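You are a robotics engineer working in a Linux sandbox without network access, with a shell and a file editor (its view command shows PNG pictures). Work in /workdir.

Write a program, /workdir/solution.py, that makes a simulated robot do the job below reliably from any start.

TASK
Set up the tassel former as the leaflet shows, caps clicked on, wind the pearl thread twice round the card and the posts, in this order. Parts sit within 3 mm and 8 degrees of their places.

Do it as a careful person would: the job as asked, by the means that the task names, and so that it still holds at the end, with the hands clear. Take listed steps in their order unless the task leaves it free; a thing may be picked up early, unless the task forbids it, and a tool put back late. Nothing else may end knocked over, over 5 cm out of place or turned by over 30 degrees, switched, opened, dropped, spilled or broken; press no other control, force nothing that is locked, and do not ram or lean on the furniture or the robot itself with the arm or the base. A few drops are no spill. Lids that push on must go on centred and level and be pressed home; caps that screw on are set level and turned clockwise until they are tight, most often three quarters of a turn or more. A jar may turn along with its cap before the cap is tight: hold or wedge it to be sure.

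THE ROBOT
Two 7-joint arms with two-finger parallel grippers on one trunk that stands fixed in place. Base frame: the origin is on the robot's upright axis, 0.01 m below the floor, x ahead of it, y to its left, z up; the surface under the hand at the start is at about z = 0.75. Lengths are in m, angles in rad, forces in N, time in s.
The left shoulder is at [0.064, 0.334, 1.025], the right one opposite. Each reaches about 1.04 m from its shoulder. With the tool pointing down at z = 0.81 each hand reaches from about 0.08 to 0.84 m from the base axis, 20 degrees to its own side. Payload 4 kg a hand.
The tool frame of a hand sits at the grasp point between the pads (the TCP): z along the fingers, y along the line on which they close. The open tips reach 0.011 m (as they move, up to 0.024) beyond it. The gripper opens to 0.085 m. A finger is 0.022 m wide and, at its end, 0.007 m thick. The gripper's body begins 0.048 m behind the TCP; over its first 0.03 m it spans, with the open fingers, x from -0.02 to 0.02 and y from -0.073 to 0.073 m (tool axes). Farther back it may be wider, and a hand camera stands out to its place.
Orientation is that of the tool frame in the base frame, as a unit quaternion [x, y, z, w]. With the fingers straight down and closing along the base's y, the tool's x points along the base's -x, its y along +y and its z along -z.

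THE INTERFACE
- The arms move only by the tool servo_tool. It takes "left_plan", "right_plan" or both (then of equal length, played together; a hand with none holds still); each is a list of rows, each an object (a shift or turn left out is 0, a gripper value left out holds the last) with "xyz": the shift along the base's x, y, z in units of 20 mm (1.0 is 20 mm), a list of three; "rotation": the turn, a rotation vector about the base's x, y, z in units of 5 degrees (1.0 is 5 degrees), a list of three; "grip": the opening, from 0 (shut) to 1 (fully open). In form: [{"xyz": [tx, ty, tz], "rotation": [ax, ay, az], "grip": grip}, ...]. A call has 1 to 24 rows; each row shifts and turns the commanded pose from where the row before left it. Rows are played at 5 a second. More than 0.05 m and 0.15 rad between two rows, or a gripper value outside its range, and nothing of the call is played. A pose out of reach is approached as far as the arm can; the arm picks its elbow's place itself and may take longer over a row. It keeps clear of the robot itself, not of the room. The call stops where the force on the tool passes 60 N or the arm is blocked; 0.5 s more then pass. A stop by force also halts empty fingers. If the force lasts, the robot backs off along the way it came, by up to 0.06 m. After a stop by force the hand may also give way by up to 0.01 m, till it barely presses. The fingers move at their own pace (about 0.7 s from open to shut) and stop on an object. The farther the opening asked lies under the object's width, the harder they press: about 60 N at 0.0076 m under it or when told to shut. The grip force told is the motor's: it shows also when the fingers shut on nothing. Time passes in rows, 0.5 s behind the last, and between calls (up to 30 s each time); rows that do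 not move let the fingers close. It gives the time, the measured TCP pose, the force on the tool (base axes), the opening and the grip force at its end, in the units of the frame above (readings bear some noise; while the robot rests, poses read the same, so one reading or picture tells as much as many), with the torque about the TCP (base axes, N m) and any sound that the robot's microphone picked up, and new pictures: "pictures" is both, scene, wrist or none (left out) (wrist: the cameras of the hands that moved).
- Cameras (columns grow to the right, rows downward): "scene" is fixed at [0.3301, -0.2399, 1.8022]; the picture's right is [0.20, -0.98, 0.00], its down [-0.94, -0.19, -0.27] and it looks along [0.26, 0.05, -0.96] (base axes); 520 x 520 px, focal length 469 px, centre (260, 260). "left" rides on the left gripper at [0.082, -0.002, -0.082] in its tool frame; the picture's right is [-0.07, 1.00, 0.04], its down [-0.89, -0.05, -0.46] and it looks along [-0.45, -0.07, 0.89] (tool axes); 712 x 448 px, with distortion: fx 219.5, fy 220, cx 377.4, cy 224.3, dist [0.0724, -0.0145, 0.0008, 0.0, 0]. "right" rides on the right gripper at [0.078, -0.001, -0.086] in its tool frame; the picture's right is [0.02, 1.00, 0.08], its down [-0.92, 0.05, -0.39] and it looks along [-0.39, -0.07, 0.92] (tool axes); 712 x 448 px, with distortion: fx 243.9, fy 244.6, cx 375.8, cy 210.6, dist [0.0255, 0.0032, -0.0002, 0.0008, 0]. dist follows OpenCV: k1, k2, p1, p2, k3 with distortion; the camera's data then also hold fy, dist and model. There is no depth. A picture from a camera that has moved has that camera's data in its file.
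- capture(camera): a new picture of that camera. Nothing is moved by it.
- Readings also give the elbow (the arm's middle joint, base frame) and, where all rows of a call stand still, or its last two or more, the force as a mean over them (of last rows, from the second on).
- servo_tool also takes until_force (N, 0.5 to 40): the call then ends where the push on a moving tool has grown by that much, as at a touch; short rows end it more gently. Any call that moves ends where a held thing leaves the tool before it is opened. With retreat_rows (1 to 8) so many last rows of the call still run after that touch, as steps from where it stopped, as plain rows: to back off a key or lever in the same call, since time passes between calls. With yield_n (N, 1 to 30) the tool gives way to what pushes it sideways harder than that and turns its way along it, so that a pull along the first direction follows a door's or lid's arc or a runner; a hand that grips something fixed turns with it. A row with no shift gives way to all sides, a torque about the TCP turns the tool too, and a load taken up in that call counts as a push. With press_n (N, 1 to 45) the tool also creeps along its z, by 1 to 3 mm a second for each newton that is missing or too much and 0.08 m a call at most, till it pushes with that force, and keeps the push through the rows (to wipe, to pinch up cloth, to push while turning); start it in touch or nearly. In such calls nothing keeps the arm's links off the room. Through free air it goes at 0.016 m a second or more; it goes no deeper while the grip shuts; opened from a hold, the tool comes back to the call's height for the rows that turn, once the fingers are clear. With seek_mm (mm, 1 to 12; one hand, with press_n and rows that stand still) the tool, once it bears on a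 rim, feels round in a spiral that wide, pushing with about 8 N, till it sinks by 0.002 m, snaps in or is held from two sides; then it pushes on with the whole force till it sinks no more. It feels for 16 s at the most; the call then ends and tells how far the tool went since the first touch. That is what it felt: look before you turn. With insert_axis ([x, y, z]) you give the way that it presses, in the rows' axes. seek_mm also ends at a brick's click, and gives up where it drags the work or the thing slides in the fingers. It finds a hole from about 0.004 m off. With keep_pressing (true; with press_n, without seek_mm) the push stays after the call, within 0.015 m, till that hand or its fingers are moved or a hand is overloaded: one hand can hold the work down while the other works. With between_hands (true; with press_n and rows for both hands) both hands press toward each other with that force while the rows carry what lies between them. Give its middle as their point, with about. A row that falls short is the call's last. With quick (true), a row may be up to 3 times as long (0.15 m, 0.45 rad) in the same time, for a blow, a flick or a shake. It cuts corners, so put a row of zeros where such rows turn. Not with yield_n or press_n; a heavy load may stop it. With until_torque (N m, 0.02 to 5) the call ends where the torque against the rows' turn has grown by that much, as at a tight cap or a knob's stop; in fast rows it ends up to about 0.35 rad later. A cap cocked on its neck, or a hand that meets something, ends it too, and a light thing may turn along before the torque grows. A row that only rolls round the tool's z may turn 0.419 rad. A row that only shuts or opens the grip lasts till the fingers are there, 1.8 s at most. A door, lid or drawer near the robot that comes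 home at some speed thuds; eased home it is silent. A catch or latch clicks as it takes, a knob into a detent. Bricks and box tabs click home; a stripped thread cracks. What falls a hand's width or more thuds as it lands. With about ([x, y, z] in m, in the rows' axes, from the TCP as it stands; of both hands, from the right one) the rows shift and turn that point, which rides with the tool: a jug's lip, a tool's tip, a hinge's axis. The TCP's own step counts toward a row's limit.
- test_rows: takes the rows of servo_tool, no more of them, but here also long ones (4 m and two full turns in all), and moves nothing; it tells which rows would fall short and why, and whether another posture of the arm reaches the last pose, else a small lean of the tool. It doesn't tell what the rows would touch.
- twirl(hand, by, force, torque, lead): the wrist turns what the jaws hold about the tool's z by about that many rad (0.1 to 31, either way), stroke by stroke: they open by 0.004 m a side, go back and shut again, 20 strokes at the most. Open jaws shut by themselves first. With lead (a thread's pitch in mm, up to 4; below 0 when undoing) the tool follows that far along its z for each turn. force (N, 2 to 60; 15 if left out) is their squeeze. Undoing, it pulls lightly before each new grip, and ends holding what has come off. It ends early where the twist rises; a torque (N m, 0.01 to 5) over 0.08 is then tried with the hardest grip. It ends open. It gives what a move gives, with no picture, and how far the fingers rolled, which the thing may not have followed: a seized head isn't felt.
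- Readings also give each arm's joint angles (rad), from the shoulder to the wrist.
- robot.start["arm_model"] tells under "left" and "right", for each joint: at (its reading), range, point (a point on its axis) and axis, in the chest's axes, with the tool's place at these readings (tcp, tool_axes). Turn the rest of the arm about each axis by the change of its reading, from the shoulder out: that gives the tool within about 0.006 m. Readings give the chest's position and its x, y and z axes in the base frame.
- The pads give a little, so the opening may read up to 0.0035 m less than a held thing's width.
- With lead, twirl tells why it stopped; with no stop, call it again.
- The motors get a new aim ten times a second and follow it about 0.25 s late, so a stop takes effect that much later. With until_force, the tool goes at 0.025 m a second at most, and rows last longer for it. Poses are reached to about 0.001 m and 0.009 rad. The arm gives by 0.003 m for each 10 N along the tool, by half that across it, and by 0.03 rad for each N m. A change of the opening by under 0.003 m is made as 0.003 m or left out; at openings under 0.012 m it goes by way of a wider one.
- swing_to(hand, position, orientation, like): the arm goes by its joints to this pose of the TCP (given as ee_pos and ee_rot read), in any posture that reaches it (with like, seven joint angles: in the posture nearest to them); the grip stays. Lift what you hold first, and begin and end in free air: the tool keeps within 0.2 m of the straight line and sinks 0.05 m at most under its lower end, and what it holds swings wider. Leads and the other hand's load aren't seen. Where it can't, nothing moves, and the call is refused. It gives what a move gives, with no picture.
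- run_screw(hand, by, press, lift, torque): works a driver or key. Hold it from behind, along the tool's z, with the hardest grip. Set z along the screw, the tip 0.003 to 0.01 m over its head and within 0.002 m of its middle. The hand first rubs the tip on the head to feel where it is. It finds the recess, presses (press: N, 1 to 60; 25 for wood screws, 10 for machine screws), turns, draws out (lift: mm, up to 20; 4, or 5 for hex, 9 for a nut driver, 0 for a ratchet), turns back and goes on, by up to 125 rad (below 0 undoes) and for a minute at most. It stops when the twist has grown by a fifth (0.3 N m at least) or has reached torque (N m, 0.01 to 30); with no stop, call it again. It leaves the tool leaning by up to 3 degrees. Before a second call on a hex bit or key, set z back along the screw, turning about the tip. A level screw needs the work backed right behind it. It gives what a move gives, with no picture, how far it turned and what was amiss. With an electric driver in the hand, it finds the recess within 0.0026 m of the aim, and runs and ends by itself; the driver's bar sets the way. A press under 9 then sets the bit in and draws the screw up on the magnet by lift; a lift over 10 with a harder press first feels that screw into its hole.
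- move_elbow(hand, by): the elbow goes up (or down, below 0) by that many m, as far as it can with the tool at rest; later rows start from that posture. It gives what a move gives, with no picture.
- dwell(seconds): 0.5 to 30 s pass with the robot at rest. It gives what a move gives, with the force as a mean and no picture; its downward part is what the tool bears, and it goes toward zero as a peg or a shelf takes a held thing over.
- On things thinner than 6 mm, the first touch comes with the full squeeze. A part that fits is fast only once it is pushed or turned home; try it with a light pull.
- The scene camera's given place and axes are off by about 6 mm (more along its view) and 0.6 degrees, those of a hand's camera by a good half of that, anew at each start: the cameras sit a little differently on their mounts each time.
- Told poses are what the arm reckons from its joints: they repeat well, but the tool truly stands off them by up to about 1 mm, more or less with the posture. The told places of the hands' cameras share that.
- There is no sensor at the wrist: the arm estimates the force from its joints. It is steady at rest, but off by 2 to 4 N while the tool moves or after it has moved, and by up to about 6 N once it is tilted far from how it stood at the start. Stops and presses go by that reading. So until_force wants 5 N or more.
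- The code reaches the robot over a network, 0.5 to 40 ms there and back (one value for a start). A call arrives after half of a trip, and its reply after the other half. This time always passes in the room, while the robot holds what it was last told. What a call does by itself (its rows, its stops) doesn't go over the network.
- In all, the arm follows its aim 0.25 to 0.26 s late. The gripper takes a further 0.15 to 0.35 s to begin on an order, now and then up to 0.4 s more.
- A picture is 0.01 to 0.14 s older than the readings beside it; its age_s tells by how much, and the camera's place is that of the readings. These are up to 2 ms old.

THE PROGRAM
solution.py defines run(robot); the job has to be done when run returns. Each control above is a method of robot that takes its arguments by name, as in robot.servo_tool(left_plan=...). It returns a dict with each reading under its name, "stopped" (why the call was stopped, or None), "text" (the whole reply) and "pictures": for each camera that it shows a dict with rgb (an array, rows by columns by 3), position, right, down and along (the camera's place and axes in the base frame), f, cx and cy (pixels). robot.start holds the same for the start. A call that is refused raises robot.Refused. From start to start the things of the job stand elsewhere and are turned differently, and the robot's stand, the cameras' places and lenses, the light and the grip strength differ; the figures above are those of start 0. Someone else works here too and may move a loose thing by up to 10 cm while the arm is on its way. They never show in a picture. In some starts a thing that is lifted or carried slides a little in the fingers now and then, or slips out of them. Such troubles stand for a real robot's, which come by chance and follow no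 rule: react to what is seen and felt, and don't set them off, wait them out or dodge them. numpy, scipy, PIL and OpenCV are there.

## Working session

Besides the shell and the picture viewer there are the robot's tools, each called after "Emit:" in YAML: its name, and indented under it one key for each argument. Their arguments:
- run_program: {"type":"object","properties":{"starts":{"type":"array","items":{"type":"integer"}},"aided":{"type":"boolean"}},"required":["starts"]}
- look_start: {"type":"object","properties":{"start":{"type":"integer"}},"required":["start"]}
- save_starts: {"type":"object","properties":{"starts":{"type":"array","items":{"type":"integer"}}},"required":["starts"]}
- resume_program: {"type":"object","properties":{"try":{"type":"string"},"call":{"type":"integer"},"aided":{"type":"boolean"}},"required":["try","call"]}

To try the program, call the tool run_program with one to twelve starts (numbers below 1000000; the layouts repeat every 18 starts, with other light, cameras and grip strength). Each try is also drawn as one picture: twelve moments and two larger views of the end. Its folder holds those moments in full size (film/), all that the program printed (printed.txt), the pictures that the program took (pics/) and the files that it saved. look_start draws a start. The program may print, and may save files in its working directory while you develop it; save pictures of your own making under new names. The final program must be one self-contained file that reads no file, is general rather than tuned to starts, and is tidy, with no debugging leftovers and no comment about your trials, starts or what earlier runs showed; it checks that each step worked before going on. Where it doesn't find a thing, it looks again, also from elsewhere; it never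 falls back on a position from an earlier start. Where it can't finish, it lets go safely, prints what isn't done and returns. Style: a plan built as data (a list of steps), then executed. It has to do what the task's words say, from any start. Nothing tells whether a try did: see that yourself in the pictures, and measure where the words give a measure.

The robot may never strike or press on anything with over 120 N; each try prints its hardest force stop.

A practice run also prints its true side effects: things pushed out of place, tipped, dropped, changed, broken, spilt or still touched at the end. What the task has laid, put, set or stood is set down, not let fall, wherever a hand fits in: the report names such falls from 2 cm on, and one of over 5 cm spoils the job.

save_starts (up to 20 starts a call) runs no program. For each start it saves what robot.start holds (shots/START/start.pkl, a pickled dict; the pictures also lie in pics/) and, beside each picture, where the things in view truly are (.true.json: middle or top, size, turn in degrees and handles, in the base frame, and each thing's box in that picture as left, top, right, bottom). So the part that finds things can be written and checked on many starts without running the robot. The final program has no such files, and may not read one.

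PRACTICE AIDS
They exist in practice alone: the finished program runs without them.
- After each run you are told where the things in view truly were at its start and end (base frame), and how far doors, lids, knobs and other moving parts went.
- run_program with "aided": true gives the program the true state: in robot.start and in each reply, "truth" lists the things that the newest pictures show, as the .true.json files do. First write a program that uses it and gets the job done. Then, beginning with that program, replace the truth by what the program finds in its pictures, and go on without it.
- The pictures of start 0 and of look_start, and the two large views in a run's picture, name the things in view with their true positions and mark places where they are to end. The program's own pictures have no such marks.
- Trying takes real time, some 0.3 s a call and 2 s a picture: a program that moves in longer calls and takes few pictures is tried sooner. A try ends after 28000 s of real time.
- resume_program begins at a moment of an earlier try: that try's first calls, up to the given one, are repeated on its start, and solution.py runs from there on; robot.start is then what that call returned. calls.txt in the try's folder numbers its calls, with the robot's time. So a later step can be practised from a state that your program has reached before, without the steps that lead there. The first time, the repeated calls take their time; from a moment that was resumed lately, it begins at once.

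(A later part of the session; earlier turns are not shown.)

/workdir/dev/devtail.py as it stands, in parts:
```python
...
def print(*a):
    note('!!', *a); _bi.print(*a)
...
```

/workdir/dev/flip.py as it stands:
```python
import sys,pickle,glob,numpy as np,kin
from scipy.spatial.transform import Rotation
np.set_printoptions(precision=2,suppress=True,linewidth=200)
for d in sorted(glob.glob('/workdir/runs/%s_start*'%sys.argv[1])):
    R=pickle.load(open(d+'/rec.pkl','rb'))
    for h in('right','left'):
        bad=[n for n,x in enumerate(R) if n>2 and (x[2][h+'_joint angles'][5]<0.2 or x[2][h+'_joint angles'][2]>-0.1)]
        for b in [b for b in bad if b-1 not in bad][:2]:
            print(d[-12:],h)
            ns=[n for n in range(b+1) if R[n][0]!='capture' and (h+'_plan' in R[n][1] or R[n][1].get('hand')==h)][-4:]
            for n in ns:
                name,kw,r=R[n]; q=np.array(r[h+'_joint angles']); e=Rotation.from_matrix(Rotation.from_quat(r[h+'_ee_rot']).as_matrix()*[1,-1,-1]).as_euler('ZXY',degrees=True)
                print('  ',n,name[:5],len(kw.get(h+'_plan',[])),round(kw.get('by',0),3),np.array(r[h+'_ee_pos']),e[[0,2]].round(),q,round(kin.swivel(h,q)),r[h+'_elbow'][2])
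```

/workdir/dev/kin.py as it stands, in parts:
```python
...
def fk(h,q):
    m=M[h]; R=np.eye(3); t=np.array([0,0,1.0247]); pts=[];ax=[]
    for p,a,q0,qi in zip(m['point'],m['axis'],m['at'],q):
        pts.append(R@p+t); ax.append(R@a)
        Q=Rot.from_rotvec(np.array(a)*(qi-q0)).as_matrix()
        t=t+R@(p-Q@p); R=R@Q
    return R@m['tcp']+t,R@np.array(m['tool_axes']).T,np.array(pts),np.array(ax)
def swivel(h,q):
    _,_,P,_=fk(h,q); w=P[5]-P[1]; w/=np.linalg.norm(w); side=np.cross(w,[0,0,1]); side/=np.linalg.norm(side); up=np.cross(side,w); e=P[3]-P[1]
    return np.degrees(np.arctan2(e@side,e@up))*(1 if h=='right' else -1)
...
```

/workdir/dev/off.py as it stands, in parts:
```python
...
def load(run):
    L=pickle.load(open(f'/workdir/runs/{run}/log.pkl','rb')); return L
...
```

```bash
cd /workdir/dev && sed -i "s/if n>2 and (/if n>2 and x[0]!='capture' and (/" flip.py; python3 flip.py 012; python3 flip.py 011
```

```text
s/012_start0 right
   208 servo 1 0 [ 0.62 -0.25  0.88] [ 92. -25.] [-0.59  1.1  -1.17  1.28  0.58  1.19  1.2 ] 58 1.2211
   209 servo 5 0 [ 0.62 -0.26  0.94] [ 92. -25.] [-0.59  1.03 -1.2   1.21  0.52  1.29  1.2 ] 58 1.248
   211 move_ 0 -0.079 [ 0.62 -0.26  0.94] [ 92. -25.] [-0.62  1.23 -1.59  1.21  0.89  1.47  0.99] 82 1.1709
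   212 servo 22 0 [ 0.53 -0.15  0.86] [-22. -44.] [ 1.46  0.86  1.06  2.11 -0.36  0.12 -0.79] -42 1.2938
s/012_start0 right
   209 servo 5 0 [ 0.62 -0.26  0.94] [ 92. -25.] [-0.59  1.03 -1.2   1.21  0.52  1.29  1.2 ] 58 1.248
   211 move_ 0 -0.079 [ 0.62 -0.26  0.94] [ 92. -25.] [-0.62  1.23 -1.59  1.21  0.89  1.47  0.99] 82 1.1709
   212 servo 22 0 [ 0.53 -0.15  0.86] [-22. -44.] [ 1.46  0.86  1.06  2.11 -0.36  0.12 -0.79] -42 1.2938
   214 move_ 0 -0.108 [ 0.53 -0.15  0.86] [-22. -44.] [ 1.6   1.16  1.45  2.12 -1.38  0.49  0.14] -67 1.1868
s/012_start1 right
   78 servo 10 0 [ 0.51 -0.06  0.86] [-12. -45.] [ 0.27  0.97 -1.03  2.    1.76  1.43 -2.41] 46 1.2658
   80 move_ 0 -0.055 [ 0.51 -0.06  0.86] [-12. -45.] [ 0.19  1.13 -1.24  1.99  1.84  1.65 -2.36] 60 1.2111
   81 servo 20 0 [ 0.62 -0.28  0.86] [ 63. -44.] [-0.97  1.56 -1.69  1.7   1.24  0.96  0.45] 95 1.0351
   83 servo 22 0 [0.38 0.04 0.83] [ 21. -30.] [ 1.49  0.63  0.58  2.15  0.34  0.04 -1.05] -18 1.3629
/012_start14 right
   156 servo 1 0 [ 0.67 -0.21  0.88] [ 90. -24.] [-0.45  1.16 -1.19  1.12  0.65  1.22  1.11] 61 1.1981
   157 servo 5 0 [ 0.67 -0.21  0.93] [ 90. -24.] [-0.43  1.09 -1.21  1.05  0.61  1.32  1.11] 61 1.223
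   159 move_ 0 -0.062 [ 0.67 -0.21  0.93] [ 90. -24.] [-0.46  1.25 -1.55  1.04  0.94  1.46  0.96] 81 1.1631
   160 servo 18 0 [ 0.55 -0.13  0.86] [ -4. -44.] [ 1.27  0.74  0.87  2.21  0.1  -0.21 -0.9 ] -31 1.332
/012_start14 right
   157 servo 5 0 [ 0.67 -0.21  0.93] [ 90. -24.] [-0.43  1.09 -1.21  1.05  0.61  1.32  1.11] 61 1.223
   159 move_ 0 -0.062 [ 0.67 -0.21  0.93] [ 90. -24.] [-0.46  1.25 -1.55  1.04  0.94  1.46  0.96] 81 1.1631
   160 servo 18 0 [ 0.55 -0.13  0.86] [ -4. -44.] [ 1.27  0.74  0.87  2.21  0.1  -0.21 -0.9 ] -31 1.332
   162 move_ 0 -0.146 [ 0.55 -0.13  0.86] [ -4. -44.] [ 1.51  1.14  1.44  2.21  1.18 -0.63 -2.15] -66 1.1962
s/012_start3 right
   235 servo 1 0 [ 0.61 -0.27  0.84] [ 93. -29.] [-0.67  1.35 -1.45  1.28  0.86  1.32  1.09] 78 1.1231
   236 servo 6 0 [ 0.61 -0.27  0.9 ] [ 93. -28.] [-0.66  1.26 -1.49  1.22  0.79  1.4   1.09] 77 1.1599
   238 move_ 0 -0.044 [ 0.61 -0.27  0.9 ] [ 93. -28.] [-0.66  1.35 -1.65  1.22  0.94  1.49  1.  ] 88 1.1221
   239 servo 21 0 [ 0.5  -0.04  0.85] [ -9. -44.] [ 1.6   0.88  1.    2.05 -0.2   0.11 -0.94] -40 1.289
s/012_start3 right
   236 servo 6 0 [ 0.61 -0.27  0.9 ] [ 93. -28.] [-0.66  1.26 -1.49  1.22  0.79  1.4   1.09] 77 1.1599
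   238 move_ 0 -0.044 [ 0.61 -0.27  0.9 ] [ 93. -28.] [-0.66  1.35 -1.65  1.22  0.94  1.49  1.  ] 88 1.1221
   239 servo 21 0 [ 0.5  -0.04  0.85] [ -9. -44.] [ 1.6   0.88  1.    2.05 -0.2   0.11 -0.94] -40 1.289
   241 move_ 0 -0.114 [ 0.5  -0.04  0.85] [ -9. -44.] [ 1.68  0.99  1.18  2.05 -1.1   0.23 -0.08] -51 1.249
s/012_start4 right
   129 servo 4 0 [ 0.62 -0.2   0.81] [ 98. -40.] [-0.62  1.61 -1.65  1.26  1.01  1.31  1.13] 95 1.016
   130 servo 21 0 [ 0.7  -0.05  0.92] [ 18. -40.] [ 0.23  0.69 -0.34  1.62  1.13  0.31 -1.11] 13 1.3509
   134 servo 4 0 [ 0.7  -0.05  0.9 ] [ 18. -40.] [ 0.26  0.7  -0.31  1.62  1.15  0.3  -1.14] 12 1.3471
   135 servo 24 0 [ 0.7  -0.05  0.81] [ 18. -40.] [ 0.7   0.87  0.41  1.68  1.22 -0.17 -1.49] -17 1.296
s/012_start4 right
   139 servo 9 0 [ 0.7  -0.05  0.93] [ 18. -40.] [ 1.14  1.02  1.36  1.63  1.57 -0.86 -2.2 ] -60 1.241
   141 move_ 0 0.0 [ 0.7  -0.05  0.93] [ 18. -40.] [ 1.14  1.02  1.36  1.63  1.57 -0.86 -2.2 ] -60 1.241
   142 servo 10 0 [ 0.57 -0.04  0.82] [ 23. -44.] [ 1.37  1.18  1.28  2.14  0.89 -0.92 -1.58] -62 1.1801
   144 move_ 0 -0.028 [ 0.57 -0.04  0.82] [ 23. -44.] [ 1.4   1.26  1.37  2.14  0.92 -1.   -1.67] -68 1.1491
s/012_start6 right
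   109 servo 10 0 [ 0.47 -0.46  0.99] [  0. -22.] [-1.38  0.92 -1.84  1.97  1.12  1.24 -0.7 ] 71 1.2841
   117 servo 14 0 [ 0.6  -0.29  0.9 ] [ 50. -50.] [-1.1   1.5  -1.71  1.94  1.44  0.8   0.02] 94 1.0599
   149 move_ 0 0.092 [ 0.6  -0.29  0.9 ] [ 50. -50.] [-1.11  1.27 -1.47  1.94  1.2   0.5   0.16] 74 1.156
   150 servo 16 0 [ 0.56 -0.06  0.81] [  3. -45.] [ 1.08  0.81  0.49  2.1  -0.5  -0.34 -0.24] -19 1.3138
s/012_start6 right
   117 servo 14 0 [ 0.6  -0.29  0.9 ] [ 50. -50.] [-1.1   1.5  -1.71  1.94  1.44  0.8   0.02] 94 1.0599
   149 move_ 0 0.092 [ 0.6  -0.29  0.9 ] [ 50. -50.] [-1.11  1.27 -1.47  1.94  1.2   0.5   0.16] 74 1.156
   150 servo 16 0 [ 0.56 -0.06  0.81] [  3. -45.] [ 1.08  0.81  0.49  2.1  -0.5  -0.34 -0.24] -19 1.3138
   152 move_ 0 -0.135 [ 0.56 -0.06  0.81] [  3. -45.] [ 1.49  1.19  1.24  2.12  0.96 -0.56 -1.99] -61 1.178
```

```bash
cd /workdir/dev && cat > t19.py <<'E'
import pickle,sys,glob,numpy as np
from kin import *
np.set_printoptions(precision=2,suppress=True,linewidth=200)
def sim(h,q,rows,sub=2,lam=1e-4,w=1,trace=None):
    p,R,_,_=fk(h,q)
    for r in rows:
        for i in range(sub):
            p=p+np.array(r.get('xyz',[0,0,0]))*.02/sub; R=Rot.from_rotvec(np.radians(np.array(r.get('rotation',[0,0,0.]))*5/sub)).as_matrix()@R
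            for _ in range(2):
                t,Q,P,A=fk(h,q); J=np.r_[np.cross(A,t-P).T,w*A.T]; e=np.r_[p-t,w*Rot.from_matrix(R@Q.T).as_rotvec()]
                q=q+J.T@np.linalg.solve(J@J.T+lam*np.eye(6),e)
        if trace is not None: trace.append(q)
    return q
if __name__=='__main__':
  for d in sorted(glob.glob('/workdir/runs/%s_start*'%sys.argv[1])):
    R=pickle.load(open(d+'/rec.pkl','rb'))
    q={h:np.array(R[0][2][h+'_joint angles']) for h in('left','right')}; clock=0
    for n,(name,kw,r) in enumerate(R):
        if name in('start','capture'): continue
        h=kw.get('hand') or ('left' if 'left_plan' in kw else 'right'); q1=np.array(r[h+'_joint angles'])
        if name=='servo_tool' and q[h][5]>0.3 and q[h][2]<0 and np.abs(q1-q[h]).max()>.2 and not r['stopped']:
            T=[];qs=sim(h,q[h],kw[h+'_plan'],trace=T); T=np.array(T); sw=np.array([swivel(h,x) for x in T])
            if abs(swivel(h,qs)-swivel(h,q1))>7: print(d[-7:],n,h[0],len(T),'sw %.0f -> %.0f, sim %.0f'%(swivel(h,q[h]),swivel(h,q1),sw[-1]),'min',T.min(0),'max',T.max(0),'dq %.2f'%np.abs(np.diff(T,axis=0)).max())
        q[h]=q1
E
python3 t19.py 012
```

```text
_start0 18 r 14 sw 96 -> 27, sim 54 min [-1.34  0.82 -1.78  1.18  0.99  0.78 -1.07] max [-1.15  1.38 -1.5   2.13  1.49  1.55  1.02] dq 0.26
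_start0 31 l 14 sw 79 -> 25, sim 48 min [-0.27  0.8  -1.57  1.63  1.32  0.74 -1.68] max [-0.11  1.25 -1.29  1.94  1.66  1.09 -0.09] dq 0.22
_start0 60 r 10 sw 86 -> 57, sim 66 min [-1.4   1.09 -1.62  2.03  1.41  0.73 -1.19] max [-0.9   1.4  -1.46  2.13  1.74  1.01 -0.02] dq 0.27
_start0 75 r 14 sw 94 -> 25, sim 49 min [-1.13  0.76 -1.74  1.7   1.13  0.76 -1.39] max [-0.49  1.53 -1.39  2.04  1.5   1.03  0.47] dq 0.30
_start0 106 r 10 sw 51 -> 35, sim 43 min [-0.52  0.8  -1.33  1.82  1.4   0.99 -2.48] max [ 0.18  0.94 -0.99  2.07  1.75  1.39 -1.28] dq 0.24
_start0 212 r 22 sw 82 -> -42, sim 38 min [-0.86  0.61 -1.59  1.21  0.89  0.27 -2.47] max [ 0.16  1.23 -0.93  2.25  1.97  1.47  0.99] dq 0.49
_start0 235 r 14 sw 52 -> 21, sim 31 min [-1.45  0.38 -1.65  1.97  0.91  0.61 -2.36] max [ 0.13  0.7  -0.87  2.21  1.55  1.21 -0.52] dq 0.28
_start0 263 r 20 sw 85 -> 29, sim 44 min [-0.79  0.79 -1.68  1.33  1.06  0.82 -2.35] max [ 0.01  1.24 -1.11  2.13  1.75  1.44  0.64] dq 0.26
_start0 270 r 14 sw 37 -> 107, sim 91 min [-1.67  0.55 -1.9   1.99  1.14  0.95 -2.16] max [-0.25  1.25 -1.24  2.29  1.34  1.28 -0.01] dq 0.27
_start0 273 r 10 sw 105 -> 64, sim 72 min [-1.59  0.97 -2.07  1.94  1.14  1.4  -1.1 ] max [-1.04  1.41 -1.78  2.06  1.27  1.45 -0.11] dq 0.20
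_start0 275 r 10 sw 64 -> 20, sim 45 min [-1.06  0.78 -1.69  1.94  1.07  1.1  -2.46] max [-0.21  0.9  -1.08  2.17  1.57  1.3  -1.04] dq 0.26
_start0 298 r 22 sw 87 -> 30, sim 46 min [-0.66  0.83 -1.68  1.21  1.09  0.9  -2.33] max [ 0.1   1.24 -1.14  2.11  1.74  1.58  0.81] dq 0.24
_start0 356 r 14 sw 88 -> 79, sim 86 min [-1.33  1.41 -1.63  2.11  1.68  0.55 -2.08] max [-0.35  1.57 -1.5   2.41  2.25  1.79 -0.09] dq 0.42
_start0 361 r 21 sw 84 -> 45, sim 55 min [-1.33  0.93 -1.73  1.9   1.3   0.95 -2.46] max [ 0.06  1.38 -1.17  2.28  1.84  1.6  -0.12] dq 0.31
_start1 18 r 14 sw 95 -> 17, sim 48 min [-1.27  0.72 -1.81  1.46  0.99  0.78 -1.37] max [-1.01  1.37 -1.49  2.2   1.53  1.43  0.79] dq 0.26
_start1 31 l 14 sw 86 -> 36, sim 55 min [-0.47  0.86 -1.68  1.69  1.3   0.82 -1.57] max [-0.37  1.32 -1.43  2.01  1.67  1.1   0.02] dq 0.20
_start1 83 r 22 sw 95 -> -18, sim 54 min [-0.97  0.86 -1.76  1.67  1.16  0.76 -2.09] max [ 0.32  1.54 -1.22  2.23  1.75  1.26  0.44] dq 0.29
_start1 86 r 20 sw 31 -> 56, sim 39 min [-0.64  0.52 -1.31  2.03  1.13  0.32 -2.08] max [ 0.5   0.84 -0.82  2.15  1.59  0.86 -0.39] dq 0.24
_start1 93 r 17 sw 53 -> 43, sim 53 min [-0.31  0.87 -1.32  1.38  1.36  1.3  -2.57] max [ 0.51  1.16 -1.03  1.96  1.71  1.83 -1.92] dq 0.11
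_start1 188 r 18 sw 85 -> 27, sim 47 min [-0.55  0.85 -1.69  1.37  1.14  1.03 -2.34] max [ 0.13  1.21 -1.19  2.06  1.7   1.5   0.39] dq 0.25
_start1 216 r 18 sw 82 -> 25, sim 44 min [-0.45  0.83 -1.64  1.32  1.11  0.95 -2.27] max [ 0.22  1.2  -1.11  1.98  1.7   1.42  0.37] dq 0.24
_start1 224 l 20 sw 94 -> 58, sim 69 min [-1.25  1.05 -1.87  2.05  1.54  1.24 -2.1 ] max [-0.33  1.49 -1.4   2.18  1.83  1.53 -0.62] dq 0.20
_start1 269 r 21 sw 96 -> 36, sim 59 min [-1.16  0.92 -1.89  1.98  1.38  1.2  -2.43] max [ 0.05  1.51 -1.29  2.26  1.62  1.53 -0.2 ] dq 0.26
_start1 277 r 18 sw 68 -> 76, sim 90 min [-1.12  1.12 -1.73  1.99  1.46  0.82 -2.34] max [ 0.12  1.5  -1.39  2.31  2.02  1.81 -0.16] dq 0.34
start14 18 r 14 sw 98 -> 27, sim 58 min [-1.27  0.86 -1.83  1.33  1.02  0.88 -1.25] max [-1.05  1.4  -1.54  2.13  1.56  1.51  0.88] dq 0.25
start14 28 l 16 sw 39 -> 86, sim 79 min [-0.27  0.77 -1.52  1.39  1.11  0.58 -1.97] max [ 0.36  1.28 -1.    1.85  1.66  1.2   0.25] dq 0.28
start14 85 r 14 sw 68 -> 72, sim 79 min [-1.01  1.11 -1.6   2.11  1.85  0.82 -2.11] max [-0.09  1.37 -1.38  2.25  2.06  1.58 -0.86] dq 0.29
start14 96 r 23 sw 93 -> 44, sim 53 min [-0.64  0.91 -1.74  1.43  1.04  0.7  -1.6 ] max [-0.38  1.56 -1.25  1.93  1.82  1.17  0.63] dq 0.20
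start14 160 r 18 sw 81 -> -31, sim 43 min [-0.65  0.77 -1.55  1.04  0.94  0.44 -2.31] max [-0.    1.25 -1.01  2.18  2.04  1.46  0.96] dq 0.46
start14 169 r 14 sw 52 -> 25, sim 33 min [-1.45  0.42 -1.65  1.97  0.91  0.56 -2.23] max [-0.03  0.69 -0.94  2.23  1.81  1.03 -0.51] dq 0.26
start14 172 r 10 sw 68 -> 71, sim 79 min [-1.12  1.11 -1.63  2.15  1.84  0.85 -2.08] max [-0.2   1.25 -1.48  2.28  2.05  1.6  -0.86] dq 0.30
start14 194 r 18 sw 39 -> 96, sim 72 min [-1.97  0.54 -1.72  1.96  1.08  0.62 -2.34] max [-0.31  1.02 -0.94  2.27  1.52  1.16 -0.12] dq 0.28
start14 217 r 10 sw 69 -> 72, sim 81 min [-1.12  1.12 -1.65  2.15  1.84  0.88 -2.07] max [-0.21  1.28 -1.49  2.29  2.05  1.62 -0.86] dq 0.29
start14 283 r 10 sw 67 -> 69, sim 78 min [-1.01  1.11 -1.6   2.11  1.84  0.82 -2.04] max [-0.12  1.24 -1.46  2.25  2.05  1.57 -0.86] dq 0.29
start14 336 r 16 sw 66 -> 71, sim 78 min [-1.07  1.1  -1.59  2.13  1.85  0.79 -2.15] max [-0.12  1.36 -1.36  2.27  2.09  1.58 -0.89] dq 0.30
_start3 18 r 14 sw 96 -> 17, sim 53 min [-1.14  0.8  -1.83  1.46  1.05  0.9  -1.49] max [-0.83  1.38 -1.51  2.15  1.57  1.4   0.68] dq 0.25
_start3 31 l 14 sw 89 -> 39, sim 58 min [-0.65  0.9  -1.7   1.7   1.25  0.8  -1.5 ] max [-0.55  1.38 -1.48  2.1   1.7   1.04  0.17] dq 0.20
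_start3 58 r 16 sw 68 -> 70, sim 82 min [-1.03  1.15 -1.62  2.    1.83  0.84 -2.35] max [ 0.16  1.41 -1.36  2.35  2.09  1.79 -0.87] dq 0.30
_start3 86 l 22 sw 80 -> 34, sim 50 min [-1.08  0.8  -1.69  2.03  1.28  0.89 -2.5 ] max [ 0.26  1.36 -1.09  2.3   1.66  1.34 -0.1 ] dq 0.30
_start3 95 r 24 sw 90 -> 23, sim 37 min [-0.33  0.73 -1.66  1.11  0.95  0.49 -1.75] max [ 0.07  1.56 -1.03  1.99  1.74  1.23  0.87] dq 0.22
_start3 111 r 20 sw 66 -> 73, sim 80 min [-1.04  1.12 -1.6   2.    1.81  0.78 -2.4 ] max [ 0.19  1.45 -1.28  2.35  2.2   1.76 -0.89] dq 0.31
_start3 122 r 21 sw 87 -> 44, sim 56 min [-0.6   0.96 -1.72  1.81  1.17  0.74 -1.79] max [-0.16  1.5  -1.29  2.03  1.84  1.2   0.21] dq 0.22
_start3 239 r 21 sw 88 -> -40, sim 46 min [-0.78  0.83 -1.65  1.22  0.94  0.54 -2.41] max [ 0.31  1.35 -1.02  2.18  1.92  1.49  1.  ] dq 0.39
_start3 260 r 13 sw 58 -> 8, sim 34 min [-0.39  0.71 -1.2   1.2   0.91  0.94 -2.44] max [ 0.42  1.06 -0.8   2.    1.7   1.5  -0.57] dq 0.27
_start3 271 r 8 sw 72 -> 39, sim 56 min [-0.68  0.82 -1.62  1.66  1.21  1.19 -1.86] max [-0.55  1.04 -1.57  2.29  1.59  1.42 -0.92] dq 0.28
_start3 281 r 14 sw 98 -> 23, sim 58 min [-1.12  0.86 -1.84  1.5   1.09  0.96 -1.54] max [-0.78  1.4  -1.54  2.17  1.62  1.4   0.63] dq 0.25
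_start3 289 l 16 sw 46 -> 91, sim 82 min [-0.58  0.77 -1.61  1.7   1.16  0.61 -2.21] max [ 0.11  1.31 -1.29  2.21  1.84  1.33  0.22] dq 0.31
_start3 291 l 14 sw 91 -> 51, sim 61 min [-0.65  0.94 -1.72  1.71  1.27  0.83 -1.5 ] max [-0.55  1.4  -1.52  2.1   1.72  1.09  0.16] dq 0.20
_start4 18 r 14 sw 92 -> 17, sim 50 min [-0.91  0.83 -1.72  1.18  1.03  0.85 -1.34] max [-0.57  1.34 -1.28  1.85  1.51  1.38  0.76] dq 0.24
_start4 130 r 21 sw 95 -> 13, sim 45 min [-0.64  0.91 -1.75  1.19  0.9   0.62 -1.28] max [-0.12  1.58 -1.03  1.66  1.61  1.44  1.12] dq 0.25
_start4 189 r 18 sw 60 -> 29, sim 37 min [-0.48  0.66 -1.32  1.48  0.92  1.04 -2.49] max [ 0.23  1.02 -0.88  2.11  1.59  1.45 -0.74] dq 0.21
_start5 18 r 14 sw 96 -> 22, sim 54 min [-1.2   0.83 -1.8   1.28  1.02  0.86 -1.26] max [-0.95  1.38 -1.46  2.06  1.54  1.48  0.88] dq 0.25
_start5 28 l 16 sw 39 -> 90, sim 82 min [-0.31  0.76 -1.56  1.32  1.09  0.61 -1.92] max [ 0.24  1.31 -1.03  1.86  1.64  1.16  0.34] dq 0.27
_start5 57 r 14 sw 65 -> 70, sim 77 min [-1.12  1.07 -1.58  2.14  1.82  0.77 -2.14] max [-0.18  1.33 -1.37  2.27  2.04  1.56 -0.86] dq 0.30
_start6 18 r 14 sw 98 -> 24, sim 59 min [-1.12  0.9  -1.83  1.32  1.07  0.95 -1.36] max [-0.85  1.4  -1.51  2.06  1.6   1.47  0.78] dq 0.24
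_start6 30 l 14 sw 86 -> 38, sim 49 min [-0.47  0.85 -1.63  1.43  1.15  0.72 -1.34] max [-0.37  1.35 -1.23  1.82  1.57  0.95  0.32] dq 0.20
_start6 150 r 16 sw 74 -> -19, sim 61 min [-1.12  1.01 -1.47  1.94  1.2   0.2  -2.15] max [ 0.02  1.27 -1.18  2.23  2.17  1.44  0.16] dq 0.70
_start6 362 r 14 sw 62 -> 29, sim 42 min [-0.43  0.7  -1.25  0.91  1.01  0.8  -1.89] max [-0.23  1.11 -1.    2.15  1.87  1.54 -0.31] dq 0.29
_start6 393 r 14 sw 62 -> 29, sim 42 min [-0.43  0.7  -1.25  0.89  1.01  0.79 -1.89] max [-0.23  1.11 -1.    2.15  1.87  1.55 -0.3 ] dq 0.30
_start6 403 r 16 sw 93 -> 24, sim 57 min [-0.8   1.01 -1.61  1.47  1.15  0.79 -1.3 ] max [-0.44  1.59 -1.27  1.81  1.57  1.09  0.74] dq 0.22
_start7 18 r 14 sw 90 -> 14, sim 45 min [-1.    0.73 -1.73  1.42  1.02  0.79 -1.49] max [-0.58  1.32 -1.29  2.    1.51  1.31  0.64] dq 0.24
_start7 92 l 20 sw 85 -> 51, sim 63 min [-0.99  0.98 -1.76  2.03  1.51  1.1  -2.11] max [-0.05  1.39 -1.3   2.16  1.83  1.41 -0.64] dq 0.20
_start7 148 l 22 sw 84 -> 28, sim 53 min [-1.07  0.88 -1.74  1.9   1.3   1.   -2.32] max [ 0.11  1.39 -1.15  2.16  1.64  1.4  -0.13] dq 0.27
_start7 287 l 20 sw 86 -> 51, sim 63 min [-1.29  0.98 -1.77  2.04  1.51  1.1  -2.11] max [-0.34  1.39 -1.32  2.17  1.81  1.42 -0.64] dq 0.21
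_start7 292 l 20 sw 72 -> 39, sim 53 min [-1.3   0.84 -1.62  2.03  1.42  0.88 -2.14] max [-0.29  1.22 -1.16  2.16  1.77  1.22 -0.59] dq 0.22
_start7 298 l 20 sw 71 -> 38, sim 52 min [-1.31  0.83 -1.61  2.03  1.41  0.86 -2.14] max [-0.28  1.21 -1.15  2.16  1.77  1.21 -0.58] dq 0.22
_start7 349 r 14 sw 68 -> 17, sim 46 min [-0.3   0.78 -1.34  0.84  1.1   1.06 -2.04] max [-0.01  1.15 -1.06  2.04  1.71  1.62 -0.29] dq 0.29
```

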